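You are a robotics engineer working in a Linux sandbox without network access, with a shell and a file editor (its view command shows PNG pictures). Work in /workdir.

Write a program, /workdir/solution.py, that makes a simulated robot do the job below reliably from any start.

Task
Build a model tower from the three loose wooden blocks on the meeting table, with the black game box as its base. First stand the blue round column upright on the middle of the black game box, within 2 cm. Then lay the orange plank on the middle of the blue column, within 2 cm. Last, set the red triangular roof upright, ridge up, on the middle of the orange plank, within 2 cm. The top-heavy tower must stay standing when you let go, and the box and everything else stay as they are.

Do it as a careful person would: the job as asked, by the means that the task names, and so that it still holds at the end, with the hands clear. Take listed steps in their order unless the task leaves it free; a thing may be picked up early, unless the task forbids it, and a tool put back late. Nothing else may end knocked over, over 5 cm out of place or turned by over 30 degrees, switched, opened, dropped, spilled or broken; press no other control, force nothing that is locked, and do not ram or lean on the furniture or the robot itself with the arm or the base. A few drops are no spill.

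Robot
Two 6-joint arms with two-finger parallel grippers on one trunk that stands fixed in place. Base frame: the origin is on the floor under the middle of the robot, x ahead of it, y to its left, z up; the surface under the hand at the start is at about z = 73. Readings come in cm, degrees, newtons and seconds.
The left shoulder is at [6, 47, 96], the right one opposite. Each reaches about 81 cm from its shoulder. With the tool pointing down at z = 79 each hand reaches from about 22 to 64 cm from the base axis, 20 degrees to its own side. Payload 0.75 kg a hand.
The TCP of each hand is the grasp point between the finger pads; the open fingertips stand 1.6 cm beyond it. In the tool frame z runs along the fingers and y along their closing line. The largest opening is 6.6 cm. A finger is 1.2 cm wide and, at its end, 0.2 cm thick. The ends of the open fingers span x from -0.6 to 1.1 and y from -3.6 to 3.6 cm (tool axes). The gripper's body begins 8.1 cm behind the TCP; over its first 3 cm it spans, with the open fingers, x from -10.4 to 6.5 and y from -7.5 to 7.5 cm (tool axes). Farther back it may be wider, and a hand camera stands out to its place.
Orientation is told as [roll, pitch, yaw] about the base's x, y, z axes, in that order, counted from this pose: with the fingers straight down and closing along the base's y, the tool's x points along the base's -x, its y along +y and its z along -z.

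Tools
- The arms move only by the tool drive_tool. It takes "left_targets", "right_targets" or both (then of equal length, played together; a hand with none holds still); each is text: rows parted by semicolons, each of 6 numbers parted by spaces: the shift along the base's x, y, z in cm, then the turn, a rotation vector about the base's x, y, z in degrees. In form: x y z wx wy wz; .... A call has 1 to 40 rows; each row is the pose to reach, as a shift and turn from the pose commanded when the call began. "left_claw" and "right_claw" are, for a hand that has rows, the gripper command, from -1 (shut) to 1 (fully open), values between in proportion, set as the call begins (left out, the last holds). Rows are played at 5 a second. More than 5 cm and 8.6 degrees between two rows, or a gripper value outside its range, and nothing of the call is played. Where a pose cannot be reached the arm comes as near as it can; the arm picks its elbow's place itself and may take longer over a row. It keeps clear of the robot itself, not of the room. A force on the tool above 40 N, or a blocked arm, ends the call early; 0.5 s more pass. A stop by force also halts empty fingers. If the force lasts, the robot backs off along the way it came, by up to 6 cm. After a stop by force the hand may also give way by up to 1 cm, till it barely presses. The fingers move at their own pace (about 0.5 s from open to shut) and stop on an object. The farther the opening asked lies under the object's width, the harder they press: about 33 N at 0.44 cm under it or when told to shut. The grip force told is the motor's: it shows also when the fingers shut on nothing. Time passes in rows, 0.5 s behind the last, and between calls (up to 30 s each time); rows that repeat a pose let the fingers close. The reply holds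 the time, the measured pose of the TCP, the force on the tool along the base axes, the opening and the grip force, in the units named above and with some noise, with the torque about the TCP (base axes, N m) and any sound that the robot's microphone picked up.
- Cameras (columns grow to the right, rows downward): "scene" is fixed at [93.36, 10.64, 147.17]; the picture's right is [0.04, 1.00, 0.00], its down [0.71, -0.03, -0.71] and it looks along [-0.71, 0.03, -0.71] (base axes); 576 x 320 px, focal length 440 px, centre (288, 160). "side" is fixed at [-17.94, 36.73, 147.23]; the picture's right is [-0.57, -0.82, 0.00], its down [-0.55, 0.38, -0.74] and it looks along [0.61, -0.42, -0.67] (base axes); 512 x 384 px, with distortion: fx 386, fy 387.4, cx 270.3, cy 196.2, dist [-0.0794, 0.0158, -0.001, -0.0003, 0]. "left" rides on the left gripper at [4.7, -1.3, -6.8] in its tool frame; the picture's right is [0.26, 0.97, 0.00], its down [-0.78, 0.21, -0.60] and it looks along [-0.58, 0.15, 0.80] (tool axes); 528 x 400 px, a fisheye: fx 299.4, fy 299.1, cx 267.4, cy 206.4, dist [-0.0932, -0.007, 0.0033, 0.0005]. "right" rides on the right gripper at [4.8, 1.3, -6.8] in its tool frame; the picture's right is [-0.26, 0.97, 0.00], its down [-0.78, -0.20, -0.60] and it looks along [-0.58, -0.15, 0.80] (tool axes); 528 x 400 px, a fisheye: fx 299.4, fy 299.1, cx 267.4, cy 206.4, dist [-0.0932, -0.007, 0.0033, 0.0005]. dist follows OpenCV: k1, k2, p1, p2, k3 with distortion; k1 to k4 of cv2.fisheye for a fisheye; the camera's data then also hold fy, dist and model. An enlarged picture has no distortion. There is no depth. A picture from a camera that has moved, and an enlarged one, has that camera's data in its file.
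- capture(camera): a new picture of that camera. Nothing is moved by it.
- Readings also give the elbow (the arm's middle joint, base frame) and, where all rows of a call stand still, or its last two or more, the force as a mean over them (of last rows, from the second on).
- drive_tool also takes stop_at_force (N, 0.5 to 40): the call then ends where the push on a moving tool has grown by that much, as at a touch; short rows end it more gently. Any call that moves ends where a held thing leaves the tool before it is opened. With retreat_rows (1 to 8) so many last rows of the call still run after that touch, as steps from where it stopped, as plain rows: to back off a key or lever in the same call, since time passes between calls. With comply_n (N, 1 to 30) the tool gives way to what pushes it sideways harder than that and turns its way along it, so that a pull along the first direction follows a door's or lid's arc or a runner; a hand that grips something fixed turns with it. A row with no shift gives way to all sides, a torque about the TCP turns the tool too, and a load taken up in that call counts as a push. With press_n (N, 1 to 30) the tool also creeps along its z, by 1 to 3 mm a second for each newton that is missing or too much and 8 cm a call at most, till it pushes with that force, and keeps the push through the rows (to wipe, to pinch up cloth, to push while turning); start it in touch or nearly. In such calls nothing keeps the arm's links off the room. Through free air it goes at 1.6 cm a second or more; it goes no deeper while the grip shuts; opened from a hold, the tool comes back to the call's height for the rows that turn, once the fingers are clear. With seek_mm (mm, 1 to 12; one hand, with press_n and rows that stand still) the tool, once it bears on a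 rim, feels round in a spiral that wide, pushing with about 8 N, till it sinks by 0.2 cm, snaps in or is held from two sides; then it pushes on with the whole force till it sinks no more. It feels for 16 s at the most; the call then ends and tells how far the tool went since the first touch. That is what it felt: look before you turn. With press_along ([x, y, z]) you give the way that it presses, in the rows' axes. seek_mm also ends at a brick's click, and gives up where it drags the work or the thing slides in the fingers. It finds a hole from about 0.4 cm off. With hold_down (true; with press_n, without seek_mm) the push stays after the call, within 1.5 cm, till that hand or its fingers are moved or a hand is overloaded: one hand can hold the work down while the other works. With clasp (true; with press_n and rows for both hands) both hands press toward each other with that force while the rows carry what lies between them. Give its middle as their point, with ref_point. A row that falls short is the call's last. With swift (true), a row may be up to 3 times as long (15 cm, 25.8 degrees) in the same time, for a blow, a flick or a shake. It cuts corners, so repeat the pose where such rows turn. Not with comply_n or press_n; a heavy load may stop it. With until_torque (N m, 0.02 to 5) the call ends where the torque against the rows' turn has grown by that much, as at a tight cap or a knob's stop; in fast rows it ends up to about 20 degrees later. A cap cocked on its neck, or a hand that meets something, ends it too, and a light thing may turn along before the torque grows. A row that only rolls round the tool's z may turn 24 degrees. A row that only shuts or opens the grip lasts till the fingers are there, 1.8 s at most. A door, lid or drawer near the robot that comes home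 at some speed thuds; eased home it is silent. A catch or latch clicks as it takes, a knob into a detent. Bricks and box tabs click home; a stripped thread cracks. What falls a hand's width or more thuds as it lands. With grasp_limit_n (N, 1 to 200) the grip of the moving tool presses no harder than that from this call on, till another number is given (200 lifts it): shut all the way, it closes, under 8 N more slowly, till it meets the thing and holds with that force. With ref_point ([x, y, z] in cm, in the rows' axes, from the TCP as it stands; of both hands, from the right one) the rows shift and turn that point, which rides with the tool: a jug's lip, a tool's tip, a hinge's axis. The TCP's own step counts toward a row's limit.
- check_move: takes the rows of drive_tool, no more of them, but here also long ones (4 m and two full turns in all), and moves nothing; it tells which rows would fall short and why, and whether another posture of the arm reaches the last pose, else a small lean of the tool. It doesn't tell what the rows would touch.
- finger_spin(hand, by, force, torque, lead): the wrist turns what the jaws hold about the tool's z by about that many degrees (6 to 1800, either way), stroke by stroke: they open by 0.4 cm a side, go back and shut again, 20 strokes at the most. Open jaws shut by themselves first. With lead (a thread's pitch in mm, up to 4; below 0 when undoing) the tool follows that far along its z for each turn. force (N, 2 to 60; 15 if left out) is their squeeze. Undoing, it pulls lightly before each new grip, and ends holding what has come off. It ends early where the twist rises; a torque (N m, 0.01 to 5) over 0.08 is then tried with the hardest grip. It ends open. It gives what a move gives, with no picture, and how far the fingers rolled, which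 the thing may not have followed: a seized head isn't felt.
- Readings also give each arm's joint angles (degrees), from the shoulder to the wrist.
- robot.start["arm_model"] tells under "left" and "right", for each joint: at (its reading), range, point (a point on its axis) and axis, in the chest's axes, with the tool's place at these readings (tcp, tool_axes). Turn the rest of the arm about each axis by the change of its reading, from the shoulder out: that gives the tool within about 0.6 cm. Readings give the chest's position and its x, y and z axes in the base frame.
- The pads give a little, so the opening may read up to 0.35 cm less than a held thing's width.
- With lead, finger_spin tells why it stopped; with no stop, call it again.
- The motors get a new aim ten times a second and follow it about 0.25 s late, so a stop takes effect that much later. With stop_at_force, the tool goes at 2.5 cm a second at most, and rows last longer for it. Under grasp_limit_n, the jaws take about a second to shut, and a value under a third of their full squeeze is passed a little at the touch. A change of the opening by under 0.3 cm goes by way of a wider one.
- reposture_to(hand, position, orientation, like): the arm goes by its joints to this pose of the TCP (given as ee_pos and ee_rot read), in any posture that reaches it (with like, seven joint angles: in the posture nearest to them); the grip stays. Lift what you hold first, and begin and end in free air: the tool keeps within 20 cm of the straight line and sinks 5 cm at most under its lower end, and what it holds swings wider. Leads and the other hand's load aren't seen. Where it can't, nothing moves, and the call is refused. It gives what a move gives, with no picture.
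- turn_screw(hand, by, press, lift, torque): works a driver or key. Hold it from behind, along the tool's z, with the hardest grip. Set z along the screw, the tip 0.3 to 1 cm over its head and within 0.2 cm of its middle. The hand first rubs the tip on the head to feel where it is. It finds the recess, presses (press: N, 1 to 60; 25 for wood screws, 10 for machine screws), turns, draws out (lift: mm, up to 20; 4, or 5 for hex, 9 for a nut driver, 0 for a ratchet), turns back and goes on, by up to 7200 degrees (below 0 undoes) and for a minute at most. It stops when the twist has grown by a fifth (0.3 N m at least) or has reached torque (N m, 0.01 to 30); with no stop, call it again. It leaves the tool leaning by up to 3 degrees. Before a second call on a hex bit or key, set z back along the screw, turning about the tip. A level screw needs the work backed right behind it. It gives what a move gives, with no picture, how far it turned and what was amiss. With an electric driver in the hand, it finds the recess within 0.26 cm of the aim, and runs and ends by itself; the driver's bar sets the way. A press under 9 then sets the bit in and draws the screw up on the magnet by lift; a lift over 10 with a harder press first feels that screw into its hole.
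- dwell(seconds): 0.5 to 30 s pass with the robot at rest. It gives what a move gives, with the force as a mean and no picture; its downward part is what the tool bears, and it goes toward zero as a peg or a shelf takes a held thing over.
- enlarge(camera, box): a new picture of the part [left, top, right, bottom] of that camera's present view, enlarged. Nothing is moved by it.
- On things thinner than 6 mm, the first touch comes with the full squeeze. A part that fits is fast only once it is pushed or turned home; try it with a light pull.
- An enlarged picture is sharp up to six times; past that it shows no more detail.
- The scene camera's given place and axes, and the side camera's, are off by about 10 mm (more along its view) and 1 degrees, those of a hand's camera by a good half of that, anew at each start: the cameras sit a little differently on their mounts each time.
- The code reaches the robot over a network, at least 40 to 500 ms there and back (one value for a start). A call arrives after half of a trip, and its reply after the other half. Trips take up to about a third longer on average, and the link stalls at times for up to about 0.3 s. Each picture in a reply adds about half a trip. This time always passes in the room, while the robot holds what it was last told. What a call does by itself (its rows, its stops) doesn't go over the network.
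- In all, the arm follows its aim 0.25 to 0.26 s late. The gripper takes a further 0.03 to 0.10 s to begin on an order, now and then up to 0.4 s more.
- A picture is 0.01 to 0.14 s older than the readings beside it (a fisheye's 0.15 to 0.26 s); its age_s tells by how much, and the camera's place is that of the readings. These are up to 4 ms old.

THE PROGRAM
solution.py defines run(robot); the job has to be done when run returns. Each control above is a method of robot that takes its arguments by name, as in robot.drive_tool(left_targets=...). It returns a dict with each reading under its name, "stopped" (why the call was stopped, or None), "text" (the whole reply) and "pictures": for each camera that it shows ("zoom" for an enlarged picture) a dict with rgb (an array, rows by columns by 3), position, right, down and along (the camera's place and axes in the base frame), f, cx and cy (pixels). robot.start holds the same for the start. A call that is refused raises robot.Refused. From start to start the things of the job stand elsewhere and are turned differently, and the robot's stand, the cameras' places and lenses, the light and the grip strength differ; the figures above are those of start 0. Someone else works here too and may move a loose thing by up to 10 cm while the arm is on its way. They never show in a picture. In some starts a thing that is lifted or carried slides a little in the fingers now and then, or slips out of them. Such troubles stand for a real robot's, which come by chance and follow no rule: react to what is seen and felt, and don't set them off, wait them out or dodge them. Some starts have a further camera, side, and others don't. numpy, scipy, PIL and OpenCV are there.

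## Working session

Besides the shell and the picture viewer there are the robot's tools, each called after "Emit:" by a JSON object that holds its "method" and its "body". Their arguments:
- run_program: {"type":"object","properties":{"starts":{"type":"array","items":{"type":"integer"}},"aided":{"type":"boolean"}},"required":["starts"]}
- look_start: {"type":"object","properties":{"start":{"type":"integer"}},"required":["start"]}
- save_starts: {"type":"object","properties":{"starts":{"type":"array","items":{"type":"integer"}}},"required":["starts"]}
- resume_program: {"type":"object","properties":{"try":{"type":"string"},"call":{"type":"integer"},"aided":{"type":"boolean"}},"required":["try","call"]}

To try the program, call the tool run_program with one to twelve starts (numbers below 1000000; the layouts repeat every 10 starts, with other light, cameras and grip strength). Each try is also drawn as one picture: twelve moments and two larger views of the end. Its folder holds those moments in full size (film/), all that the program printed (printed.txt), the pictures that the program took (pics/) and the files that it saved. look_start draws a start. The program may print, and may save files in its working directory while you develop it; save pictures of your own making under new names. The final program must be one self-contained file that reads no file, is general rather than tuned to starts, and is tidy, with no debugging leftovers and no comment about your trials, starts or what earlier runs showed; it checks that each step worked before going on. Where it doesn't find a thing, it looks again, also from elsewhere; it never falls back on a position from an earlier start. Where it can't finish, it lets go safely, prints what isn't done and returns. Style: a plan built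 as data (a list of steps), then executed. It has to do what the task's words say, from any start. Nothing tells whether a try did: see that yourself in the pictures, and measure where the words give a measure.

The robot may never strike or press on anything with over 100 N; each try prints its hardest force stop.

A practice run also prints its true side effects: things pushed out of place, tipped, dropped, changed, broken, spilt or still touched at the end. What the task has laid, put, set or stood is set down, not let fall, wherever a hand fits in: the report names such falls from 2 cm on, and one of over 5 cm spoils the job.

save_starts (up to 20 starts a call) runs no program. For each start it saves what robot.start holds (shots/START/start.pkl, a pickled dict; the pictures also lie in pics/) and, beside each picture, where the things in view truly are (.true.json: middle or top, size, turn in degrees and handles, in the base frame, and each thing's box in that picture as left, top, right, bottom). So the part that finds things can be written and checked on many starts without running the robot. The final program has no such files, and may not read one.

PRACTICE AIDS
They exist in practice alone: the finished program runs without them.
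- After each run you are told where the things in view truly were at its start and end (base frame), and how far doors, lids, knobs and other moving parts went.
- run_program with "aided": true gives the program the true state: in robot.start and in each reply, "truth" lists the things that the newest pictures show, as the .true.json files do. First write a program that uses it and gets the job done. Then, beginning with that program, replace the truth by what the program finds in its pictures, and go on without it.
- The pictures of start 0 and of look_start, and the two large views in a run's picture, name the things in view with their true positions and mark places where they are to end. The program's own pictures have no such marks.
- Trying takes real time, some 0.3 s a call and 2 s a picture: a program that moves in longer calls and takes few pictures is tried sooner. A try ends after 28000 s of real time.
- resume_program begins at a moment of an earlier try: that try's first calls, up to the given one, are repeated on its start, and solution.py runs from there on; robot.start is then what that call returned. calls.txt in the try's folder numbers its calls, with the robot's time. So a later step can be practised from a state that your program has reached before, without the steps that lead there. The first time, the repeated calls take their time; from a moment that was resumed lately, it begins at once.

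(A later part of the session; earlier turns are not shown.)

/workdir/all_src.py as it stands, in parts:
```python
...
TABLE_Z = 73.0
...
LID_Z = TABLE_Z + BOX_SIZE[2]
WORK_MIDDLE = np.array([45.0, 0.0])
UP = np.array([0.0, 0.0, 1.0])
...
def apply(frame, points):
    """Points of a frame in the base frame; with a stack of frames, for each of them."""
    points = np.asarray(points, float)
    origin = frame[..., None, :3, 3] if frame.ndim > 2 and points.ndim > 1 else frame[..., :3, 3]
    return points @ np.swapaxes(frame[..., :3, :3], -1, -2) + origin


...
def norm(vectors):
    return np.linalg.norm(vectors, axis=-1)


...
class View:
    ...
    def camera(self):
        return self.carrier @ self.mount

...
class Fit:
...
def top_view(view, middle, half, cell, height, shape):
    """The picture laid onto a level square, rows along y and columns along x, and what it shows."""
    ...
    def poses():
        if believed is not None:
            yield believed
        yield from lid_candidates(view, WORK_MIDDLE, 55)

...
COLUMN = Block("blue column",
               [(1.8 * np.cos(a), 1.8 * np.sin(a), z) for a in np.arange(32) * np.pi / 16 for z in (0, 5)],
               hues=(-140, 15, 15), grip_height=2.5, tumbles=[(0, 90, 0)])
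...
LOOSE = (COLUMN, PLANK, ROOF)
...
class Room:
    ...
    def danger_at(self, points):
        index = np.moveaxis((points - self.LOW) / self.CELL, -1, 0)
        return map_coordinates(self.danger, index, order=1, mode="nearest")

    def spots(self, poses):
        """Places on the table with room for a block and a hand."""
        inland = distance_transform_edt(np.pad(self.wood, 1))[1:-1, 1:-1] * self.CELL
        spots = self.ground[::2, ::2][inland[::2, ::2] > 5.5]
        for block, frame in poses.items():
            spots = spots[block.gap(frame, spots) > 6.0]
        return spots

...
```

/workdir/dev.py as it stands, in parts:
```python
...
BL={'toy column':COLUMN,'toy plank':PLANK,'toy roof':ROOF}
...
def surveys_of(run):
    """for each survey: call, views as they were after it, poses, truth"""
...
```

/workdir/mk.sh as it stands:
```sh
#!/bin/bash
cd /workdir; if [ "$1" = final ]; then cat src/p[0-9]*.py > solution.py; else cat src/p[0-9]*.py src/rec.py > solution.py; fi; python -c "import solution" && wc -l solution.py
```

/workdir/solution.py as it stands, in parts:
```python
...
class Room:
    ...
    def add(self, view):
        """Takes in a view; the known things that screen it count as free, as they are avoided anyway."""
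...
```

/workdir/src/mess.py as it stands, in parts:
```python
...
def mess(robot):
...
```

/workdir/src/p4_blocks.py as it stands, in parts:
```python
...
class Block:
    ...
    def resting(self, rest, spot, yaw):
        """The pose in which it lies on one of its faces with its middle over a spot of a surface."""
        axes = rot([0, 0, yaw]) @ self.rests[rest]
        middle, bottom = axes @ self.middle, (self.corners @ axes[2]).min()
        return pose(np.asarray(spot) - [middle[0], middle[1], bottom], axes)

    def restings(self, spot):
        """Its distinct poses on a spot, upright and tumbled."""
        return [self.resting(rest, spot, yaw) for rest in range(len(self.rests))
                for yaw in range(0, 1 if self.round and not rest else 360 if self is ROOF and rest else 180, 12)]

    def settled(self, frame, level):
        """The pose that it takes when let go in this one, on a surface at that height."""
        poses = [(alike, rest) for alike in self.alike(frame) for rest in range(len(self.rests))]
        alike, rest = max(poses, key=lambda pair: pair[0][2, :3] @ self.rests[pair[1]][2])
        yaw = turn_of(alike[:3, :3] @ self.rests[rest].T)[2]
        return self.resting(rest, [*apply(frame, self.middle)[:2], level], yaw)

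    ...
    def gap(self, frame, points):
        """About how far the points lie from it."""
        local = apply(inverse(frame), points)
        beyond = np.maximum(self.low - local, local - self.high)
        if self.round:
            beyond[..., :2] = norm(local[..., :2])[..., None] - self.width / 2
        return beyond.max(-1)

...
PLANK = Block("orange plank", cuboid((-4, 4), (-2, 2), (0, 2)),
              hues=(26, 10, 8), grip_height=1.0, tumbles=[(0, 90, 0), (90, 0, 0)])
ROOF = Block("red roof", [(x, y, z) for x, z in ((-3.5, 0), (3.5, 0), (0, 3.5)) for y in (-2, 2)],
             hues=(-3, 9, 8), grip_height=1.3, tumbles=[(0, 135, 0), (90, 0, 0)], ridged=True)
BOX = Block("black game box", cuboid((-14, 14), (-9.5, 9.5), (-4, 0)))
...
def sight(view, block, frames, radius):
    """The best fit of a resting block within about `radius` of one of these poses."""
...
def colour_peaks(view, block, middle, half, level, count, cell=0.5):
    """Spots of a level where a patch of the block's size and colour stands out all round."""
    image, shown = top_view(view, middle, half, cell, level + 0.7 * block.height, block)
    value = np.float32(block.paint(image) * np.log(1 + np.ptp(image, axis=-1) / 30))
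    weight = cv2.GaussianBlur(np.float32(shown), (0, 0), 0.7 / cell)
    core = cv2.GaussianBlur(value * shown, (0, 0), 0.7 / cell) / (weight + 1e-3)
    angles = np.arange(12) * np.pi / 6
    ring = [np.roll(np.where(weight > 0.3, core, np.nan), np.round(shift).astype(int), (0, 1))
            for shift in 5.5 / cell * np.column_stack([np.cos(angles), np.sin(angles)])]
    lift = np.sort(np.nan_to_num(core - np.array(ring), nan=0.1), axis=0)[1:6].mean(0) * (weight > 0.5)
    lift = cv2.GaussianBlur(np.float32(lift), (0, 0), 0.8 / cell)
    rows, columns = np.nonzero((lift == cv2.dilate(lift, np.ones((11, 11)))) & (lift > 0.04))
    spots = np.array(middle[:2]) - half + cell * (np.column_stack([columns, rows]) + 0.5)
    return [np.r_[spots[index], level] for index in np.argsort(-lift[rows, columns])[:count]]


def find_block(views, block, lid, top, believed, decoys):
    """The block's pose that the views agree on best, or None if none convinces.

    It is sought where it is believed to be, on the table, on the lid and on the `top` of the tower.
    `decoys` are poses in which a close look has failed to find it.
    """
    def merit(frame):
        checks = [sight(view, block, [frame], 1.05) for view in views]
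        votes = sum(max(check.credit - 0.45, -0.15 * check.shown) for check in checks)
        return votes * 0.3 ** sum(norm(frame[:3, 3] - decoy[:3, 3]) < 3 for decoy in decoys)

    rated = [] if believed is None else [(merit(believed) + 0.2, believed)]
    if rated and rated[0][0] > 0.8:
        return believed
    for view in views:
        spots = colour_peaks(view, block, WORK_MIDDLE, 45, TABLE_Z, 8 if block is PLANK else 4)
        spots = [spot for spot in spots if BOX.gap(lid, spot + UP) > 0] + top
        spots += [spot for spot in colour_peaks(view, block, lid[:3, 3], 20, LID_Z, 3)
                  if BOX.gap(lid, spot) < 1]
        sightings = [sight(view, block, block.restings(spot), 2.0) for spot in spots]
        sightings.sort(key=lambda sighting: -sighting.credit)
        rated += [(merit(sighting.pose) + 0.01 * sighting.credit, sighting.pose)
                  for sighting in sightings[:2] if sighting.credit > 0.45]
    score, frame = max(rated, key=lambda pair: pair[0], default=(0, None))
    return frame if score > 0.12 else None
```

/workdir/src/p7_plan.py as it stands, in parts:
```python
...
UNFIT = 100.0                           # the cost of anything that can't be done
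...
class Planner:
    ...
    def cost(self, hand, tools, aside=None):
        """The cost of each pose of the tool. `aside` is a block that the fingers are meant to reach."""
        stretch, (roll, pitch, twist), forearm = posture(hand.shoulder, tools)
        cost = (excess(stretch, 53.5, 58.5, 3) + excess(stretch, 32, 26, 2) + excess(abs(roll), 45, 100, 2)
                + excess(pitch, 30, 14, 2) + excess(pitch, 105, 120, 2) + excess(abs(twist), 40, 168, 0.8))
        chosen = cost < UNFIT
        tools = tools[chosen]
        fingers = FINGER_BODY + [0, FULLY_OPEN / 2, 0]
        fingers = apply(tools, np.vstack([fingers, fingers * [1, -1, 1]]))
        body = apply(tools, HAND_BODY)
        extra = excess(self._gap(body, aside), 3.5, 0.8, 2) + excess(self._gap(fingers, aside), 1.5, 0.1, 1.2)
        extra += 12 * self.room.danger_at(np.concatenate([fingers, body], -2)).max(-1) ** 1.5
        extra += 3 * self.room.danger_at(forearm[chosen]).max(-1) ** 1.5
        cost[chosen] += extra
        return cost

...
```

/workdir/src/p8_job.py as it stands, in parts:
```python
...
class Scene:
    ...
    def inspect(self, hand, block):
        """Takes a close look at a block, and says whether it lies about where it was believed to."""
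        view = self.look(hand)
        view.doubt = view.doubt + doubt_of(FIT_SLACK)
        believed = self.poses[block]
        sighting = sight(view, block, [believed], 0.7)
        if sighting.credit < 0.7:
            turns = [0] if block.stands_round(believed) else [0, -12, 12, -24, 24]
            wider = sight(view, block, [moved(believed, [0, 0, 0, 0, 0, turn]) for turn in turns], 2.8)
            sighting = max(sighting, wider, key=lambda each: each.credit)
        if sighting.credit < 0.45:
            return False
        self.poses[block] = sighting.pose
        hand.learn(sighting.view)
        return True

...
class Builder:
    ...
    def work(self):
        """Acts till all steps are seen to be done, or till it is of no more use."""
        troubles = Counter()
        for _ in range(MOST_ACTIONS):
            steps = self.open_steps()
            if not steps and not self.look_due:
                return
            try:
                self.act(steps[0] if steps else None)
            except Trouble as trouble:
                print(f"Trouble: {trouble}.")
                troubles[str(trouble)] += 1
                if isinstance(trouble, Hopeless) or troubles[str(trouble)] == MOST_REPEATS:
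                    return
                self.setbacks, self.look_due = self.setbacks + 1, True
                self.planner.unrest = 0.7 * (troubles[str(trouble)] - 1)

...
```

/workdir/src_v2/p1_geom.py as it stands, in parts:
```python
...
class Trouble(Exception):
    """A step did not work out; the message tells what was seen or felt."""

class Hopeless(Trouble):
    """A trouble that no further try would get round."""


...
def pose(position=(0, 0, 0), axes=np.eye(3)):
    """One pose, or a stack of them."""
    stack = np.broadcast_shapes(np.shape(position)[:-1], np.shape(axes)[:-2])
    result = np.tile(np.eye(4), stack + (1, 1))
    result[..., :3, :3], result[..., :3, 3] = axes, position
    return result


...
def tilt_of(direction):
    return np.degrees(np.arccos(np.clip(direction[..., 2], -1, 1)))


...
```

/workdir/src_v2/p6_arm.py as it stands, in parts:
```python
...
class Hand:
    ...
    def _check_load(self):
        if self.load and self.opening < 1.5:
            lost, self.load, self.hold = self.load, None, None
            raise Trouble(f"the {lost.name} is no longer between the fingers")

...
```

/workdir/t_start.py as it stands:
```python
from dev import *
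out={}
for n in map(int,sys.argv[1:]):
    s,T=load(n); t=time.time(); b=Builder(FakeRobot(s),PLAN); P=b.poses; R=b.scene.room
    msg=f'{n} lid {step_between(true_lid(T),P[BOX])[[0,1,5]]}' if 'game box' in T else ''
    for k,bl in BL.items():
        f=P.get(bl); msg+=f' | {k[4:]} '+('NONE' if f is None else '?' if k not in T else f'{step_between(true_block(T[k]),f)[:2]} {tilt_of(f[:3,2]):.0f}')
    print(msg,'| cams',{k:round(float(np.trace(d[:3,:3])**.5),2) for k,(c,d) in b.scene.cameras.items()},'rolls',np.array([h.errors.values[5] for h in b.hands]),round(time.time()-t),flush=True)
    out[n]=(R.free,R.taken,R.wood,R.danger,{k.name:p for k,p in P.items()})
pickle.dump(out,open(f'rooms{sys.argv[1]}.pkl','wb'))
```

```bash
cd /workdir && ls runs/009_start10 && sed -n 1,140p runs/009_start10/printed.txt | cut -c1-230
```

```text
calls.txt
film
film.png
log.pkl
pics
printed.txt
solution.py
  0 survey {'me box': ([44.4, 0.7, 77.0], 139, 0), 'd roof': ([26.0, -13.1, 73.0], 42, 0), ' plank': ([49.5, 18.1, 73.0], 46, 0), 'column': ([42.4, 24.3, 73.0], 0, 0)} cpu 28
  0 mess trouble neither hand can get at the red roof and take it to its place
  0   route l worst 7.5 top 101
  1   route r worst 103.6 top 101
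  8 survey {'me box': ([44.4, 0.7, 77.0], 139, 0), 'd roof': ([26.0, -13.1, 73.0], 42, 0), ' plank': ([49.5, 18.1, 73.0], 46, 0), 'column': ([42.4, 24.3, 73.0], 0, 0)} cpu 31
  8 mess trouble neither hand can get at the red roof and take it to its place
 14 survey {'me box': ([44.4, 0.7, 77.0], 139, 0), 'd roof': ([26.0, -13.1, 73.0], 42, 0), ' plank': ([49.5, 18.1, 73.0], 46, 0), 'column': ([42.4, 24.3, 73.0], 0, 0)} cpu 33
 14 mess trouble neither hand can get at the red roof and take it to its place
 20 survey {'me box': ([44.4, 0.7, 77.0], 139, 0), 'd roof': ([26.0, -13.1, 73.0], 42, 0), ' plank': ([49.5, 18.1, 73.0], 46, 0), 'column': ([42.4, 24.3, 73.0], 0, 0)} cpu 35
 20 LAY orange plank 7.676835330736572
 20   route l worst 3.8 top 103
 23    look l lid 62/76 62/76 70/72. roll 2.7 off [ 0.4 -0.1 -0.3] [ 1.7 -1.7 -0. ] sd 0.46 
 23      inspect orange plank True credit 1.00 shown 1.00 pinch [0.84 0.75 9.91] err [0.22 0.21 0.  ] tilt 0.0/0
 30      eased, miss [ 0.06 -0.11 -0.04 -0.13 -0.07  0.08]
 32    look l lid 31/41 31/41 32/40. roll 3.0 off [ 0.2 -0.4 -0.5] [ 1.8 -1.8  0. ] sd 0.35 
 32      inspect orange plank True credit 0.99 shown 1.00 pinch [-2.3   0.14  3.78] err [0.3  0.26 0.  ] tilt 0.0/0
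 38      eased, miss [-0.16  0.03 -0.17  0.53  0.19 -0.04]
 40    look l lid  roll 3.0 off [ 0.1 -0.3 -0.6] [ 1.7 -1.7  0. ] sd 0.46 
 40      inspect orange plank True credit 1.00 shown 1.00 pinch [-2.02 -0.18  1.08] err [0.34 0.33 0.  ] tilt 0.0/0
 41    shut 3.91
 43    look l lid  roll 3.0 off [ 0.1 -0.3 -0.7] [ 1.8 -1.7  0. ] sd 0.46 load [np.float64(0.98), np.float64(0.99)] w 3.91 mid [-1.33  0.04 -0.14] err [0.39 0.34 0.02] tilt 0.8/0
 43   place [64.  15.  74.9] yaw -1 lean 53 d 53.0 q [  80.   30. -102.]
 43   route l worst 1.0 top 79
 46    look l lid  roll 3.8 off [ 0.2 -0.4  0.2] [ 0.3 -2.2  0.4] sd 0.70 load [np.float64(0.99), np.float64(0.99)] w 3.91 mid [-1.29  0.03 -0.19] err [ 0.72  2.02 -0.1 ] tilt 91.2/90
 51      eased, miss [-0.02  0.08 -0.09  0.34  0.1   0.29]
 53    look l lid  roll 3.8 off [ 0.2 -0.4  0.2] [ 0.3 -2.2  0.4] sd 0.71 load [np.float64(0.95), np.float64(0.95)] w 3.91 mid [-1.26  0.03 -0.19] err [ 0.71  2.02 -0.12] tilt 90.5/89
 54      eased, miss [ 0.08 -0.01  0.09 -0.12 -0.06  0.32]
 56    look l lid  roll 3.8 off [ 0.3 -0.4  0.2] [ 0.3 -2.2  0.4] sd 0.71 load [np.float64(0.97), np.float64(0.98)] w 3.91 mid [-1.26  0.02 -0.19] err [ 0.74  2.03 -0.1 ] tilt 90.0/88
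 59    touch_down True gap 0.50 moved [ 0.04  0.03 -0.54 -0.24 -0.32  0.18]
 63    look l lid  roll 3.6 off [ 0.3 -0.4  0.2] [ 0.3 -2.3  0.3] sd 0.72 
 63      inspect orange plank True credit 0.80 shown 1.00 pinch [-1.67 -0.08  8.88] err [1.71 2.59 0.  ] tilt 90.0/90
 63   PUT [inf, inf, inf]
 63 LAY blue column 2.8934210926354056
 63   route l worst 1.5 top 83
 67    look l lid 102/110 102/110 103/110. roll 4.4 off [ 0.2 -1.7  0.2] [-0.9 -2.5 -1.4] sd 0.20 
 67      inspect blue column True credit 0.77 shown 1.00 pinch [-3.77 -2.79 11.51] err [-0.23  0.04 -0.  ] tilt 0.0/0
 78      eased, miss [ 0.12 -0.14  0.19 -0.32 -0.26 -0.3 ]
 80    look l lid  roll 4.0 off [ 0.3 -1.4  0.3] [-0.3 -2.6 -1.2] sd 0.49 
 80      inspect blue column True credit 0.97 shown 1.00 pinch [-0.34 -0.39  5.31] err [-0.04  0.44 -0.  ] tilt 0.0/0
 86      eased, miss [ 0.1   0.05  0.19  0.07 -0.46  0.37]
 88    look l lid  roll 3.9 off [ 0.3 -1.3  0.2] [-0.3 -2.4 -1.1] sd 0.53 
 88      inspect blue column True credit 1.00 shown 1.00 pinch [-0.2  -0.2   2.17] err [0.09 0.62 0.  ] tilt 0.0/0
 90      eased, miss [ 0.25 -0.09  0.37 -0.3  -0.47  0.07]
 92    look l lid  roll 3.9 off [ 0.3 -1.3  0.1] [-0.1 -2.3 -1. ] sd 0.51 
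 92      inspect blue column True credit 1.00 shown 1.00 pinch [-0.21  0.11  2.12] err [0.06 0.65 0.  ] tilt 0.0/0
 95      eased, miss [-0.   -0.1   0.03 -0.05  0.19 -0.04]
 96    shut 3.43
 98    look l lid  roll 3.8 off [ 0.3 -1.3  0.1] [-0.2 -2.2 -1. ] sd 0.51 load [np.float64(0.99), np.float64(1.0)] w 3.43 mid [0.36 0.01 1.15] err [ 0.08  0.74 -0.08] tilt 0.4/0
 98   place [48.  35.5 74.8] yaw 90 lean 53 d 51.2 q [  42.   86. -141.]
 98   route l worst 0.5 top 80
103    look l lid  roll 1.7 off [ 0.5 -0.7  0.1] [ 1.1 -1.2 -1.8] sd 0.67 load [np.float64(0.84), np.float64(0.91)] w 3.43 mid [0.44 0.01 1.38] err [-0.63  0.59 -0.24] tilt 92.8/93
110      eased, miss [ 0.11 -0.05  0.32  0.06 -0.19  0.1 ]
112    look l lid  roll 1.8 off [ 0.5 -0.7  0. ] [ 1.1 -1.4 -1.7] sd 0.67 load [np.float64(0.87), np.float64(0.84)] w 3.43 mid [0.44 0.02 1.37] err [-0.63  0.56 -0.13] tilt 89.6/90
114      eased, miss [-0.02  0.07  0.06  0.21  0.12 -0.21]
116    look l lid  roll 1.8 off [ 0.5 -0.7  0.1] [ 1.1 -1.4 -1.7] sd 0.67 load [np.float64(0.88), np.float64(0.88)] w 3.43 mid [0.45 0.02 1.36] err [-0.56  0.65 -0.18] tilt 89.7/90
120    touch_down True gap 0.51 moved [ 0.08 -0.04 -0.7   0.11  0.06 -0.21]
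124    look l lid  roll 1.6 off [ 0.5 -0.7  0. ] [ 0.9 -1.3 -1.8] sd 0.67 
124      inspect blue column True credit 0.86 shown 1.00 pinch [-6.32  0.18  9.56] err [-0.57  0.28 -0.  ] tilt 90.0/90
124   PUT [inf, inf, inf]
124   route l worst 0.9 top 101
131 survey {'me box': ([44.4, 0.7, 77.0], 139, 0), 'd roof': ([26.0, -13.1, 73.0], 42, 0), 'column': ([48.2, 37.5, 74.8], -88, 90)} cpu 56
131 =========== MESS DONE
131 LEG blue column left cost 2.2 skew 0 [48.1 35.  74.8] yaw 89 lean 45 d 50.0 q [  38.   79. -139.] 
131   route l worst 0.5 top 103
134    look l lid  roll 1.4 off [ 0.6 -0.6  0.1] [ 1.4 -1.7 -1.7] sd 0.64 
134      inspect blue column True credit 0.83 shown 1.00 pinch [-6.93 -0.16  9.57] err [-0.57  0.52 -0.  ] tilt 90.0/90
146      eased, miss [-0.09 -0.03 -0.05  0.16  0.18  0.03]
148    look l lid  roll 1.6 off [ 0.5 -0.7  0.3] [ 1.9 -1.7 -1.6] sd 0.61 
148      inspect blue column True credit 0.86 shown 1.00 pinch [-3.09  0.01  2.56] err [-0.49  0.57 -0.  ] tilt 90.0/90
152      eased, miss [ 0.09 -0.01 -0.01  0.21 -0.06 -0.02]
154    look l lid  roll 1.7 off [ 0.5 -0.7  0.3] [ 1.9 -1.6 -1.6] sd 0.57 
154      inspect blue column True credit 0.91 shown 1.00 pinch [0.22 0.01 2.47] err [-0.47  0.56 -0.  ] tilt 90.0/90
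155    shut 3.43
157    look l lid  roll 1.6 off [ 0.5 -0.7  0.2] [ 1.7 -1.6 -1.6] sd 0.52 load [np.float64(0.89), np.float64(0.89)] w 3.43 mid [ 0.2  -0.    0.91] err [-0.52  0.55  0.01] tilt 90.1/90
157   place [44.4  0.5 79.5] yaw 69 lean -45 d 54.4 q [-52.  60. -79.]
157   route l worst 0.5 top 85
161    look l lid 166/171 166/171 164/171. roll 3.3 off [-0.4 -0.7 -0.8] [ 2.4 -0.7 -0.3] sd 0.20 load [np.float64(0.59), np.float64(0.91)] w 3.43 mid [ 0.25 -0.01  1.2 ] err [0.12 0.04 0.16] tilt 2.4/3
168      eased, miss [ 0.07 -0.14  0.27 -0.13 -0.35 -0.09]
170    look l lid 143/156 143/156 144/156. roll 3.9 off [-0.6 -0.8 -0.9] [ 2.8 -0.9 -0.2] sd 0.11 load [np.float64(0.92), np.float64(0.92)] w 3.43 mid [ 0.25 -0.01  1.2 ] err [ 0.02 -0.02  0.05] tilt 0.5/1
174      eased, miss [-0.02 -0.01  0.21  0.16 -0.21 -0.18]
176    look l lid 148/151 148/151 148/151. roll 4.0 off [-0.7 -0.8 -0.9] [ 2.9 -1.  -0.2] sd 0.09 load [np.float64(0.9), np.float64(0.89)] w 3.43 mid [ 0.25 -0.01  1.2 ] err [-0.03 -0.03 -0.04] tilt 0.1/0
178    touch_down True gap 0.36 moved [-0.01 -0.02 -0.32 -0.07  0.17 -0.15]
182    look l lid 299/304 299/304 300/304. roll 3.6 off [-0.5 -0.7 -1. ] [ 3.  -1.3 -0. ] sd 0.13 
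182      inspect blue column True credit 0.93 shown 1.00 pinch [4.82 1.04 9.51] err [-0.1  -0.02 -0.  ] tilt 0.0/0
182   PUT [0.1, inf, inf]
182   route l worst 0.1 top 99
189 survey {'me box': ([44.4, 0.7, 77.0], 139, 0), 'd roof': ([26.0, -13.1, 73.0], 42, 0), 'column': ([44.3, 0.7, 77.0], 59, 0)} cpu 71
189   route l worst 0.0 top 101
190   route r worst 0.0 top 104
197 survey {'me box': ([44.4, 0.7, 77.0], 139, 0), 'd roof': ([26.0, -13.1, 73.0], 42, 0), 'column': ([44.3, 0.7, 77.0], 59, 0)} cpu 84
197   route r worst 0.0 top 102
198   route l worst 0.6 top 104
205 survey {'me box': ([44.4, 0.7, 77.0], 139, 0), 'd roof': ([26.0, -13.1, 73.0], 42, 0), 'column': ([44.3, 0.7, 77.0], 59, 0)} cpu 106
205   route l worst 1.9 top 101
206   route r worst 0.6 top 104
213 survey {'me box': ([44.4, 0.7, 77.0], 139, 0), 'd roof': ([26.0, -13.1, 73.0], 42, 0), 'column': ([44.3, 0.7, 77.0], 59, 0)} cpu 121
213   route r worst 2.4 top 101
214   route l worst 0.0 top 103
221 survey {'me box': ([44.4, 0.7, 77.0], 139, 0), 'd roof': ([26.0, -13.1, 73.0], 42, 0), ' plank': ([75.7, -36.0, 73.0], 71, 0), 'column': ([44.3, 0.7, 77.0], 59, 0)} cpu 144
221 LEG orange plank right cost 23.2 skew -32 [ 75.7 -36.   74. ] yaw 39 lean 53 d 57.5 q [ 62.  33. -83.] 
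221   route l worst 0.0 top 101
222   route r worst 12.8 top 104
225    look r lid  roll -3.9 off [-0.4 -0.4 -0.7] [-2.6  2.2 -0.7] sd 0.71 
225      inspect orange plank False credit 0.21 shown 1.00 pinch [-5.83  2.75  7.2 ] err [ 12.5  -49.78  -3.  ] tilt 0.0/90
Trouble: the orange plank is not where it was seen.
225   route r worst 12.6 top 101
232 survey {'me box': ([44.4, 0.7, 77.0], 139, 0), 'd roof': ([26.0, -13.1, 73.0], 42, 0), ' plank': ([64.1, 13.0, 77.0], 6, 90), 'column': ([44.3, 0.7, 77.0], 59, 0)} cpu 163
232 LEG orange plank left cost 1.5 skew 0 [63.1 13.1 77. ] yaw -3 lean 45 d 53.9 q [ 53.  30. -75.] 
232   route l worst 0.3 top 103
235    look l lid  roll 3.9 off [ 0.2 -0.9  0.3] [ 0.1 -2.8  0.3] sd 0.60 
235      inspect orange plank True credit 0.68 shown 1.00 pinch [-6.38  0.61  8.05] err [0.25 1.6  0.  ] tilt 90.0/90
243      eased, miss [ 0.01  0.04  0.12 -0.23 -0.25  0.29]
245    look l lid  roll 3.7 off [ 0.2 -0.8  0.3] [ 0.3 -2.7  0.2] sd 0.61 
245      inspect orange plank True credit 0.86 shown 1.00 pinch [-3.01 -0.31  1.29] err [ 0.53  1.28 -0.  ] tilt 90.0/90
249      eased, miss [-0.08 -0.05  0.06 -0.14  0.25  0.29]
251    look l lid  roll 3.8 off [ 0.1 -0.8  0.4] [ 0.1 -2.7  0.2] sd 0.56 
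251      inspect orange plank True credit 0.92 shown 1.00 pinch [ 0.22 -0.02  1.  ] err [1.  1.4 0. ] tilt 90.0/90
252    shut 3.9
254    look l lid  roll 3.8 off [ 0.5 -0.8  0.3] [ 0.2 -2.8  0.3] sd 0.52 load [np.float64(0.98), np.float64(0.99)] w 3.90 mid [0.12 0.01 0.91] err [ 0.96  1.46 -0.01] tilt 89.7/90
254   place [44.3  0.4 83. ] yaw 80 lean -44 d 52.0 q [-53.  51. -86.]
254   vantage [-4.82  6.98  0.  ]
254   route l worst 0.2 top 87
258    look l lid 160/164 160/164 158/163. roll 4.1 off [-0.5 -0.6 -0.7] [ 2.6 -0.5 -0.1] sd 0.25 load [np.float64(0.66), np.float64(0.93)] w 3.90 mid [0.21 0.03 1.35] err [-0.02  0.08 -0.07] tilt 3.8/6
258      inspect blue column True credit 0.78 shown 1.00 pinch [ 2.75  8.38 10.75] err [ 0.06 -0.07 -0.  ] tilt 0.0/0
258   route l worst 0.1 top 88
261    look l lid 130/133 130/133 132/137. roll 4.2 off [-0.3 -0.7 -0.7] [ 2.1 -1.   0.5] sd 0.28 load [np.float64(0.94), np.float64(0.96)] w 3.90 mid [0.2  0.03 1.35] err [ 0.04  0.25 -0.21] tilt 2.1/7
266      eased, miss [ 0.11  0.06  0.02  0.26 -0.06  0.23]
268    look l lid 128/136 128/136 130/137. roll 4.3 off [-0.5 -0.8 -0.7] [ 2.3 -0.8  0.3] sd 0.21 load [np.float64(0.98), np.float64(0.98)] w 3.90 mid [0.2  0.03 1.35] err [-0.06  0.12 -0.12] tilt 0.1/5
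272      eased, miss [ 0.07 -0.01  0.05 -0.08 -0.25 -0.11]
274    look l lid 131/138 131/138 131/138. roll 4.4 off [-0.6 -0.8 -0.7] [ 2.4 -0.9  0.3] sd 0.18 load [np.float64(0.75), np.float64(0.99)] w 3.90 mid [ 0.04 -0.01  1.58] err [ 0.01  0.09 -0.03] tilt 4.6/6
275    touch_down True gap -0.06 moved [ 0.02 -0.03 -0.03 -0.11 -0.06 -0.04]
279    look l lid 300/304 300/304 300/304. roll 4.0 off [-0.4 -0.7 -0.8] [ 2.6 -1.3  0.5] sd 0.21 
279      inspect orange plank True credit 0.88 shown 1.00 pinch [-4.47 -0.19  8.91] err [-0.02  0.08 -0.  ] tilt 0.0/0
279   PUT [0.1, 0.11, inf]
279 LEG red roof right cost 2.2 skew 0 [ 26.  -13.1  74.3] yaw 42 lean -22 d 47.5 q [ 6. 71. 11.] 
279   route l worst 0.2 top 101
280   route r worst 0.2 top 104
283    look r lid 146/153 146/153 146/153. roll -2.1 off [ 0.1 -0.5 -0.3] [-3.5 -2.5  1.8] sd 0.37 
283      inspect red roof True credit 0.96 shown 1.00 pinch [ 1.3  -0.72 12.09] err [-0.37  0.27  0.05] tilt 0.0/0
291      eased, miss [-0.08  0.07  0.01 -0.26  0.1  -0.12]
```

```bash
cd /workdir && cp -r src src_v3 && python - <<'E'
import re
p='src/p4_blocks.py'; s=open(p).read()
old=s[s.index('    def restings(self, spot):'):s.index('    def settled(self')]
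new='''    def restings(self, point, level, eye):
        """Its distinct poses on a level, upright and tumbled, in which the eye sees it around a point."""
        frames = []
        for rest in range(len(self.rests)):
            turns = 1 if self.round and not rest else 360 if self is ROOF and rest else 180
            height = level + (apply(self.resting(rest, np.zeros(3), 0), self.middle)[2] + self.height / 2) / 2
            x, y, _ = eye + (point - eye) * (eye[2] - height) / (eye[2] - point[2])
            frames += [self.resting(rest, [x, y, level], yaw) for yaw in range(0, turns, 12)]
        return frames

'''
new='''    def restings(self, point, level, eye):
        """Its distinct poses on a level, upright and tumbled, in which the eye sees it around a point."""
        frames = []
        for rest in range(len(self.rests)):
            turns = 1 if self.round and not rest else 360 if self is ROOF and rest else 180
            height = apply(self.resting(rest, level * UP, 0), self.middle)[2]
            x, y, _ = eye + (point - eye) * (eye[2] - height) / (eye[2] - point[2])
            frames += [self.resting(rest, [x, y, level], yaw) for yaw in range(0, turns, 12)]
        return frames

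'''
s=s.replace(old,new)
s=s.replace('''    """Spots of a level where a patch of the block's size and colour stands out all round."""
    image, shown = top_view(view, middle, half, cell, level + 0.7 * block.height, block)''','''    """Points over a level where a patch of the block's size and colour stands out all round."""
    height = level + block.middle[2]
    image, shown = top_view(view, middle, half, cell, height, block)''')
s=s.replace("return [np.r_[spots[index], level] for","return [np.r_[spots[index], height] for")
old=s[s.index('def find_block('):]
new='''def find_block(views, block, lid, tops, believed, clues):
    """The block's pose that the views agree on best, or None if none convinces.

    It is sought where it is believed to be, on the table, on the lid and on the `tops` of other blocks.
    """
    def merit(frame):
        checks = [sight(view, block, [frame], 1.05) for view in views]
        return sum(max(check.credit - 0.45, -0.15 * check.shown) for check in checks) * clues.trust(frame)

    rated = [] if believed is None else [(merit(believed) + 0.2, believed)]
    if rated and rated[0][0] > 0.8:
        return believed
    for view in views:
        peaks = colour_peaks(view, block, WORK_MIDDLE, 45, TABLE_Z, 8 if block is PLANK else 4)
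        points = [point for point in peaks if BOX.gap(lid, point) > 0]
        points += [point for point in colour_peaks(view, block, lid[:3, 3], 20, LID_Z, 3)
                   if BOX.gap(lid, point - block.middle) < 1]
        points += [top + block.middle for top in tops]
        eye = view.camera[:3, 3]
        sightings = [sight(view, block, block.restings(point, point[2] - block.middle[2], eye), 2.0)
                     for point in points]
        if believed is not None:
            sightings.append(sight(view, block, [believed], 3.5))
        sightings.sort(key=lambda sighting: -sighting.credit * clues.trust(sighting.pose))
        rated += [(merit(sighting.pose) + 0.01 * sighting.credit, sighting.pose)
                  for sighting in sightings[:2] if sighting.credit > 0.45]
    score, frame = max(rated, key=lambda pair: pair[0], default=(0, None))
    return frame if score > 0.12 else None


'''
s=s.replace(old,new)
s=s.replace('''def find_block(''','''class Clues:
    """What close looks and the hands have told of a block's whereabouts."""

    def __init__(self):
        self.last_place = None
        self.decoys = []                # places where it seemed to be, but wasn't

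    def trust(self, frame):
        """How much a sighting in this pose counts."""
        far = self.last_place is not None and norm((frame[:3, 3] - self.last_place)[:2]) > 20
        return 0.3 ** (far + sum(norm(frame[:3, 3] - decoy) < 3 for decoy in self.decoys))


def find_block(''')
open(p,'w').write(s)
E
grep -n "decoys\|restings" src/*.py t_*.py
```

```text
src/mess.py:29:    b.scene.decoys = {block: [] for block in LOOSE}
src/p4_blocks.py:35:    def restings(self, point, level, eye):
src/p4_blocks.py:232:        self.decoys = []                # places where it seemed to be, but wasn't
src/p4_blocks.py:237:        return 0.3 ** (far + sum(norm(frame[:3, 3] - decoy) < 3 for decoy in self.decoys))
src/p4_blocks.py:259:        sightings = [sight(view, block, block.restings(point, point[2] - block.middle[2], eye), 2.0)
src/p8_job.py:19:        self.decoys = {block: [] for block in LOOSE}
src/p8_job.py:41:                                   self.decoys[block])
src/p8_job.py:274:                self.scene.decoys[block].append(self.poses[block])
```

```bash
cd /workdir && python - <<'E'
def sub(p,a,b,n=1):
    s=open(p).read(); assert s.count(a)==n,(p,a,s.count(a)); open(p,'w').write(s.replace(a,b))
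sub('src/p8_job.py','self.decoys = {block: [] for block in LOOSE}','self.clues = {block: Clues() for block in LOOSE}')
sub('src/p8_job.py','self.decoys[block])\n','self.clues[block])\n')
sub('src/p8_job.py','self.scene.decoys[block].append(self.poses[block])','self.scene.clues[block].decoys.append(self.poses[block][:3, 3])')
sub('src/p8_job.py','''        self.poses[block] = sighting.pose
        hand.learn''','''        self.poses[block], self.clues[block].last_place = sighting.pose, sighting.pose[:3, 3]
        hand.learn''')
sub('src/p8_job.py','''                troubles[str(trouble)] += 1
''','''                troubles[str(trouble)] += 1
                if isinstance(trouble, Dropped):
                    self.scene.clues[trouble.block].last_place = trouble.place
''')
sub('src/p1_geom.py','''class Hopeless(Trouble):''','''class Dropped(Trouble):
    """A block has left the fingers at some place."""

    def __init__(self, block, place):
        super().__init__(f"the {block.name} is no longer between the fingers")
        self.block, self.place = block, place


class Hopeless(Trouble):''')
sub('src/p6_arm.py','raise Trouble(f"the {lost.name} is no longer between the fingers")','raise Dropped(lost, self.pose[:3, 3])')
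sub('src/p7_plan.py','''        extra += 12 * self.room.danger_at(np.concatenate([fingers, body], -2)).max(-1) ** 1.5
''','''        danger = self.room.danger_at(np.concatenate([fingers, body], -2)).max(-1)
        extra += 12 * danger ** 1.5 + UNFIT * (danger > 0.85)
''')
sub('src/mess.py','b.scene.decoys = {block: [] for block in LOOSE}','b.scene.clues = {block: Clues() for block in LOOSE}')
E
cat > t_a.py <<'E'
from dev import *
for run,calls in (('009_start10',(131,189,197,205,213,221,232)),('009_start15',None)):
  for s in surveys_of(run):
    if calls and s['call'] not in calls: continue
    for name,bl in BL.items():
        if calls and bl is not PLANK: continue
        P=s['poses']; old=P.pop(bl,None); t=time.time()
        f=find_block(list(s['views'].values()),bl,P[BOX],[np.r_[P[b][:2,3],P[b][2,3]+b.height] for b in (COLUMN,PLANK) if b in P],None,Clues())
        tr=s['truth'].get(name)
        print(run,s['call'],name,None if f is None else (apply(f,bl.middle),round(tilt_of(f[:3,2]))),'true',tr and (tr['centre'],tr['tilt']),round(time.time()-t),flush=True)
        if old is not None: P[bl]=old
E
export OMP_NUM_THREADS=1; (python t_start.py $(seq 0 19) > a.txt &) ; python t_a.py; cat a.txt
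```

```text
009_start10 131 toy plank (array([63.21, 13.31, 77.  ]), 90) true ([62.9, 13.6, 77.0], 90) 16
009_start10 189 toy plank (array([63.1 , 13.18, 77.  ]), 90) true ([62.9, 13.6, 77.0], 90) 14
009_start10 197 toy plank (array([62.98, 13.25, 77.  ]), 90) true ([62.9, 13.6, 77.0], 90) 14
009_start10 205 toy plank (array([62.99, 13.24, 77.  ]), 90) true ([62.9, 13.6, 77.0], 90) 13
009_start10 213 toy plank (array([62.99, 13.23, 77.  ]), 90) true ([62.9, 13.6, 77.0], 90) 13
009_start10 221 toy plank (array([62.99, 13.25, 77.  ]), 90) true ([62.9, 13.6, 77.0], 90) 12
009_start10 232 toy plank (array([63.09, 13.16, 77.  ]), 90) true ([62.9, 13.6, 77.0], 90) 13
009_start15 0 toy column (array([42.27, 23.14, 75.5 ]), 0) true None 4
009_start15 0 toy plank (array([55.15, 19.03, 74.  ]), 0) true None 13
009_start15 0 toy roof (array([ 25.86, -17.13,  74.17]), 0) true None 10
009_start15 8 toy column (array([42.18, 23.62, 75.5 ]), 0) true ([42.2, 23.0, 75.5], 0) 4
009_start15 8 toy plank (array([55.3 , 19.05, 74.  ]), 0) true ([55.2, 18.5, 74.0], 0) 14
009_start15 8 toy roof (array([ 25.9 , -17.12,  74.17]), 0) true ([25.7, -17.3, 74.7], 0) 10
009_start15 14 toy column (array([42.1 , 23.47, 75.5 ]), 0) true ([42.2, 23.0, 75.5], 0) 4
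009_start15 14 toy plank (array([55.18, 19.11, 74.  ]), 0) true ([55.2, 18.5, 74.0], 0) 16
009_start15 14 toy roof (array([ 25.94, -17.13,  74.17]), 0) true ([25.7, -17.3, 74.7], 0) 11
009_start15 20 toy column (array([42.09, 23.49, 75.5 ]), 0) true ([42.2, 23.0, 75.5], 0) 4
009_start15 20 toy plank (array([55.18, 19.12, 74.  ]), 0) true ([55.2, 18.5, 74.0], 0) 14
009_start15 20 toy roof (array([ 25.95, -17.14,  74.17]), 0) true ([25.7, -17.3, 74.7], 0) 10
009_start15 43 toy column (array([42.1 , 23.47, 75.5 ]), 0) true ([42.2, 23.0, 75.5], 0) 4
009_start15 43 toy plank (array([61.66, 24.68, 74.  ]), 0) true ([61.8, 23.9, 74.0], 0) 13
009_start15 43 toy roof (array([ 25.98, -17.29,  74.17]), 0) true ([25.7, -17.3, 74.7], 0) 10
009_start15 142 toy column (array([38.67, 32.55, 75.5 ]), 0) true ([38.8, 31.9, 75.5], 0) 4
009_start15 142 toy plank (array([57.63, 25.27, 77.  ]), 90) true ([57.8, 24.5, 77.0], 90) 14
009_start15 142 toy roof (array([ 25.98, -17.29,  74.17]), 0) true ([25.7, -17.3, 74.7], 0) 10
009_start15 193 toy column (array([49.57, 28.97, 74.8 ]), 90) true ([49.9, 28.3, 74.8], 90) 4
009_start15 193 toy plank (array([57.67, 25.3 , 77.  ]), 90) true ([57.8, 24.5, 77.0], 90) 13
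009_start15 193 toy roof (array([ 25.98, -17.15,  74.17]), 0) true ([25.7, -17.3, 74.7], 0) 10
009_start15 348 toy column (array([78.59, 11.16, 74.8 ]), 90) true ([36.3, 6.5, 79.5], 0) 4
009_start15 348 toy plank None true ([36.3, 6.4, 83.0], 0) 12
009_start15 348 toy roof (array([36.53,  6.61, 85.17]), 0) true ([36.5, 6.2, 85.7], 0) 10
0 lid [-0.04 -0.42 -2.07] | column [ 0.58 -0.09] 0 | plank [ 0.38 -0.47] 0 | roof [-0.42  0.07] 0 | cams {'scene': 0.86, 'side': 0.94} rolls [-0.27  0.06] 28
1 lid [0.42 0.34 0.09] | column [0.44 0.4 ] 0 | plank [0.12 0.11] 0 | roof [0.29 0.29] 0 | cams {'scene': 0.85, 'side': 0.78} rolls [ 0.2  -0.16] 26
2 lid [0.06 0.25 0.96] | column [-0.22  0.26] 0 | plank [-0.5   0.36] 0 | roof [0.19 0.02] 0 | cams {'scene': 0.86, 'side': 1.01} rolls [ 0.   -0.15] 24
3 lid [-0.42  0.28  0.59] | column [-0.48  0.35] 0 | plank [-0.3   0.25] 0 | roof [-0.29  0.05] 0 | cams {'scene': 0.88, 'side': 0.86} rolls [-0.15 -0.03] 25
4 lid [-0.97 -0.95 -0.76] | column [-0.72 -0.92] 0 | plank [-0.96 -1.24] 0 | roof [-0.85 -0.86] 0 | cams {'scene': 0.88, 'side': 1.12} rolls [ 0.13 -0.05] 27
5 lid [-0.66 -0.55  0.69] | column [-0.75 -0.41] 0 | plank [-0.64 -0.75] 0 | roof [-0.62 -0.7 ] 0 | cams {'scene': 0.87, 'side': 0.91} rolls [ 0.16 -0.29] 26
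6 lid [ 0.08 -0.12  0.31] | column [ 0.06 -0.05] 0 | plank [ 0.32 -0.14] 0 | roof [ 0.16 -0.64] 0 | cams {'scene': 1.04, 'side': 1.0} rolls [-0.14  0.03] 29
7 lid [-0.37  0.69  0.19] | column [-0.24  0.54] 0 | plank [-0.21  0.52] 0 | roof [-0.4   0.58] 0 | cams {'scene': 0.87, 'side': 0.91} rolls [-0.01 -0.03] 26
8 lid [-0.11 -0.38  0.33] | column [-0.06 -0.23] 0 | plank [-0.2  -0.36] 0 | roof [-0.19 -0.28] 0 | cams {'scene': 0.85, 'side': 0.79} rolls [-0.02  0.01] 25
9 lid [0.34 0.19 1.03] | column [0.25 0.28] 0 | plank [-0.16  0.02] 0 | roof [ 0.28 -0.04] 0 | cams {'scene': 0.89, 'side': 0.79} rolls [ 0.06 -0.27] 24
10 lid [ 0.04 -0.42 -0.63] | column [ 0.05 -0.16] 0 | plank [-0.31 -0.12] 0 | roof [ 0.03 -0.49] 0 | cams {'scene': 0.78, 'side': 0.92} rolls [-0.26  0.16] 25
11 lid [-0.95  0.19 -0.  ] | column [-0.93  0.29] 0 | plank [-0.91  0.15] 0 | roof [-1.13  0.2 ] 0 | cams {'scene': 0.84, 'side': 0.89} rolls [ 0.12 -0.16] 23
```

```bash
cd /workdir && export OMP_NUM_THREADS=1; pgrep -af t_start; tail -n 9 a.txt | cut -c1-150; grep -n "clues\|Dropped" src/*.py | head -20; (python t_start.py $(seq 20 29) > b.txt &) ; python t_start.py $(seq 30 39) | cut -c1-120; sleep 5; cut -c1-120 b.txt
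```

```text
11 lid [-0.95  0.19 -0.  ] | column [-0.93  0.29] 0 | plank [-0.91  0.15] 0 | roof [-1.13  0.2 ] 0 | cams {'scene': 0.84, 'side': 0.89} rolls [ 0.12 -
12 lid [0.72 0.25 0.26] | column [0.72 0.27] 0 | plank [0.45 0.31] 0 | roof [1.01 0.39] 0 | cams {'scene': 0.88, 'side': 0.99} rolls [ 0.   -0.19] 23
13 lid [0.6  0.64 0.52] | column [0.34 0.27] 0 | plank [0.57 0.66] 0 | roof [0.8  0.42] 0 | cams {'scene': 0.93, 'side': 0.96} rolls [-0.13 -0.06] 23
14 lid [-0.02 -0.11 -0.09] | column [ 0.23 -0.05] 0 | plank [-0.04 -0.3 ] 0 | roof [-0.03  0.1 ] 0 | cams {'scene': 1.04, 'side': 0.83} rolls [0.1  0.
15 lid [0.18 0.26 1.22] | column [0.07 0.14] 0 | plank [-0.05  0.53] 0 | roof [0.16 0.17] 0 | cams {'scene': 0.9, 'side': 0.93} rolls [ 0.17 -0.25] 24
16 lid [ 0.22 -0.17  0.5 ] | column [ 0.1 -0.2] 0 | plank [ 0.08 -0.32] 0 | roof [ 0.28 -0.31] 0 | cams {'scene': 1.0, 'side': 0.85} rolls [-0.14  0.0
17 lid [-1.23  0.37  0.12] | column [-1.17  0.04] 0 | plank [-1.35  0.77] 0 | roof [-1.24  0.29] 0 | cams {'scene': 0.88, 'side': 0.74} rolls [-0.1  -
18 lid [-0.48  0.02  0.42] | column [-0.45 -0.08] 0 | plank [-0.26 -0.04] 0 | roof [-0.26 -0.38] 0 | cams {'scene': 0.92, 'side': 0.79} rolls [0.   0.
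19 lid [0.25 0.35 0.98] | column [0.05 0.61] 0 | plank [0.15 0.48] 0 | roof [0.53 0.28] 0 | cams {'scene': 1.01, 'side': 0.86} rolls [ 0.03 -0.23] 22
src/mess.py:29:    b.scene.clues = {block: Clues() for block in LOOSE}
src/p1_geom.py:35:class Dropped(Trouble):
src/p4_blocks.py:240:def find_block(views, block, lid, tops, believed, clues):
src/p4_blocks.py:247:        return sum(max(check.credit - 0.45, -0.15 * check.shown) for check in checks) * clues.trust(frame)
src/p4_blocks.py:263:        sightings.sort(key=lambda sighting: -sighting.credit * clues.trust(sighting.pose))
src/p6_arm.py:234:            raise Dropped(lost, self.pose[:3, 3])
src/p8_job.py:19:        self.clues = {block: Clues() for block in LOOSE}
src/p8_job.py:41:                                   self.clues[block])
src/p8_job.py:72:        self.poses[block], self.clues[block].last_place = sighting.pose, sighting.pose[:3, 3]
src/p8_job.py:197:                if isinstance(trouble, Dropped):
src/p8_job.py:198:                    self.scene.clues[trouble.block].last_place = trouble.place
src/p8_job.py:276:                self.scene.clues[block].decoys.append(self.poses[block][:3, 3])
30 lid [-0.24 -0.21 -0.26] | column [-0.5  -0.32] 0 | plank [-0.5  -0.32] 0 | roof [-0.25 -0.18] 0 | cams {'scene': 0.79
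31 lid [-0.18  0.82 -0.32] | column [-0.19  0.84] 0 | plank [0.71 1.01] 0 | roof [-1.09  0.49] 0 | cams {'scene': 0.84, 
32 lid [ 0.55 -0.3   0.67] | column [0.33 0.14] 0 | plank [0.17 0.2 ] 0 | roof [ 0.54 -0.54] 0 | cams {'scene': 0.83, 's
33 lid [0.37 0.67 0.52] | column [-0.08  0.97] 0 | plank [0.16 0.88] 0 | roof [0.67 0.35] 0 | cams {'scene': 0.82, 'side
34 lid [-0.23 -0.22 -0.48] | column [-0.08 -0.28] 0 | plank [-0.06 -0.62] 0 | roof [ 0.32 -0.64] 0 | cams {'scene': 0.95
35 lid [-0.45  0.21  1.42] | column [-0.8   0.47] 0 | plank [-0.53  0.29] 0 | roof [-0.02  0.04] 0 | cams {'scene': 1.03
36 lid [-0.08 -0.56  0.42] | column [-0.24 -0.6 ] 0 | plank [-0.03 -1.26] 0 | roof [ 0.31 -0.4 ] 0 | cams {'scene': 0.86
37 lid [-0.13  0.18  0.17] | column [-0.21  0.52] 0 | plank [-0.3  0.4] 0 | roof [-0.16  0.03] 0 | cams {'scene': 0.85, 
38 lid [ 0.46  0.61 -0.1 ] | column [0.64 0.76] 0 | plank [0.9  0.49] 0 | roof [0.77 0.89] 0 | cams {'scene': 1.02, 'sid
39 lid [-0.37 -0.28  1.83] | column [-1.75 -0.07] 0 | plank [-0.81 -0.17] 0 | roof [ 0.03 -0.74] 0 | cams {'scene': 0.79
20 lid [ 0.59  0.06 -1.32] | column [0.95 0.37] 0 | plank [0.67 0.01] 0 | roof [0.33 0.23] 0 | cams {'scene': 0.77, 'sid
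21 lid [-1.19  1.34  0.34] | column [-1.09  1.7 ] 0 | plank [-0.75  0.76] 0 | roof [-1.82  0.85] 0 | cams {'scene': 0.85
22 lid [-0.03  0.74  0.55] | column [-0.14  0.78] 0 | plank [-0.2  0.7] 0 | roof [0.01 0.84] 0 | cams {'scene': 0.84, 's
23 lid [-0.78  0.08  0.3 ] | column [-0.83  0.12] 0 | plank [-0.88 -0.05] 0 | roof [-0.63 -0.09] 0 | cams {'scene': 0.85
24 lid [-0.53 -0.43 -0.07] | column [-0.33 -0.28] 0 | plank [-0.31 -0.58] 0 | roof [-0.63 -0.23] 0 | cams {'scene': 0.92
25 lid [ 0.25 -0.54  0.71] | column [ 0.14 -0.54] 0 | plank [ 1.24 -1.77] 0 | roof [ 0.43 -0.72] 0 | cams {'scene': 0.85
26 lid [ 0.42  0.19 -0.12] | column [0.67 0.42] 0 | plank [ 0.37 -0.04] 0 | roof [0.96 0.48] 0 | cams {'scene': 0.79, 's
27 lid [ 0.22 -0.49 -0.23] | column [ 0.18 -0.46] 0 | plank [ 0.34 -0.54] 0 | roof [ 0.41 -0.48] 0 | cams {'scene': 0.89
28 lid [ 0.06 -0.22  0.48] | column [0.06 0.36] 0 | plank [ 0.07 -0.18] 0 | roof [0.14 0.06] 0 | cams {'scene': 0.94, 's
29 lid [0.3  0.76 0.63] | column [0.04 0.77] 0 | plank [0.31 0.63] 0 | roof [0.2  0.74] 0 | cams {'scene': 0.94, 'side':
```

```bash
cd /workdir && ./mk.sh final && awk 'length>110 {print FILENAME":"FNR": "length": "$0}' src/p[0-9]*.py; python -m pyflakes solution.py 2>&1 | head; python - <<'E'
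import ast,re,collections
src=open('/workdir/solution.py').read(); t=ast.parse(src)
words=collections.Counter(re.findall(r'[A-Za-z_]\w*',src))
names=set()
for n in ast.walk(t):
    if isinstance(n,(ast.FunctionDef,ast.ClassDef)): names.add(n.name)
    if isinstance(n,ast.Name) and isinstance(n.ctx,ast.Store): names.add(n.id)
    if isinstance(n,ast.Attribute) and isinstance(n.ctx,ast.Store): names.add(n.attr)
    if isinstance(n,ast.alias): names.add(n.asname or n.name)
    if isinstance(n,ast.arg): names.add(n.arg)
print([n for n in names if words[n]<2])
E
```

```text
1704 solution.py
src/p2_lid.py:148: 129:             trust = edges.weights * np.maximum(edges.shares, 0.5) / (1 + ((edges.offsets - jacobian @ step) / scale) ** 2) ** 1.5
src/p2_lid.py:156: 113:     return Fit(view, frame, doubt[6:, 6:], edges.shares[near & (edges.weights > 0.15)].sum(), edges.shares.sum())
src/p4_blocks.py:155: 111:             likeness = self._likeness(view.sample(pixels - outward), view.sample(pixels + outward), rim, scale)
src/p6_arm.py:52: 113:     return np.array([moved(path[start], steps[start] * (place - start)) for start, place in zip(starts, places)])
src/p6_arm.py:164: 119:         for index, stage in enumerate(blend(self.pose, goal, np.minimum(np.arange(count + tries) + 1, count) / count)):
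src/p6_arm.py:224: 118:         self.lead = np.clip(step_between(self.reading, command), [-1.2, -1.2, -1, -4, -4, -4], [1.2, 1.2, 3, 4, 4, 4])
src/p7_plan.py:77: 112:         """Grips across the block's width at every lean, and their costs; skew and off-centre ones cost more."""
src/p7_plan.py:112: 111:         grips = beside @ [hand_pose(np.zeros(3), yaw, lean) for yaw in (0, 180) for lean in range(-45, 46, 15)]
src/p7_plan.py:118: 115:         return np.array([self.approach_cost(hand, frames[:, None] @ grips, block, putting) for hand in self.hands])
src/p7_plan.py:142: 119:             return [(block.resting(0, spot, yaw), []) for spot in spots[::2] for yaw in yaws[:1 if block.round else 6]]
src/p7_plan.py:150: 111:                            for rest in range(len(block.rests)) for yaw in range(0, 360, 30)]).reshape(-1, 4, 4)
src/p7_plan.py:170: 111:         cost = self.cost(hand, stands) - 4 * np.array(shown) + 0.03 * norm(stands[:, :3, 3] - hand.pose[:3, 3])
src/p7_plan.py:191: 125:                 paths.append(np.concatenate([blend(start, direct[0], [0, 0.5]), blend(direct[0], across[0], [0, 0.33, 0.67]),
src/p8_job.py:106: 113:             seen = moved(first, np.average([step_between(first, lid.pose) for lid in lids.values()], 0, weights))
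src/p8_job.py:109: 117:             elif norm(apply(seen, BOX.corners) - apply(believed, BOX.corners)).max() > 0.7 + 4 / sum(weights) ** 0.5:
src/p8_job.py:115: 114:             start = self.poses[BOX] @ inverse(lids[name].pose) @ lids[name].view.carrier if name in lids else None
src/p8_job.py:169: 111: LOOKOUTS = [((33, 20, 99), -25, 0), ((33, 14, 97), -70, -25), ((36, 26, 99), 15, -15), ((42, 14, 97), -20, 20)]
src/p8_job.py:264: 111:         """Brings the open fingers round a block; False if it lies so differently that a new plan is needed."""
src/p8_job.py:392: 115:             hand.follow(self.planner.route(hand, stands[np.argmin(self.planner.cost(hand, stands) + [0, 0.5, 1])]))
python3.13: No module named pyflakes
[]
```

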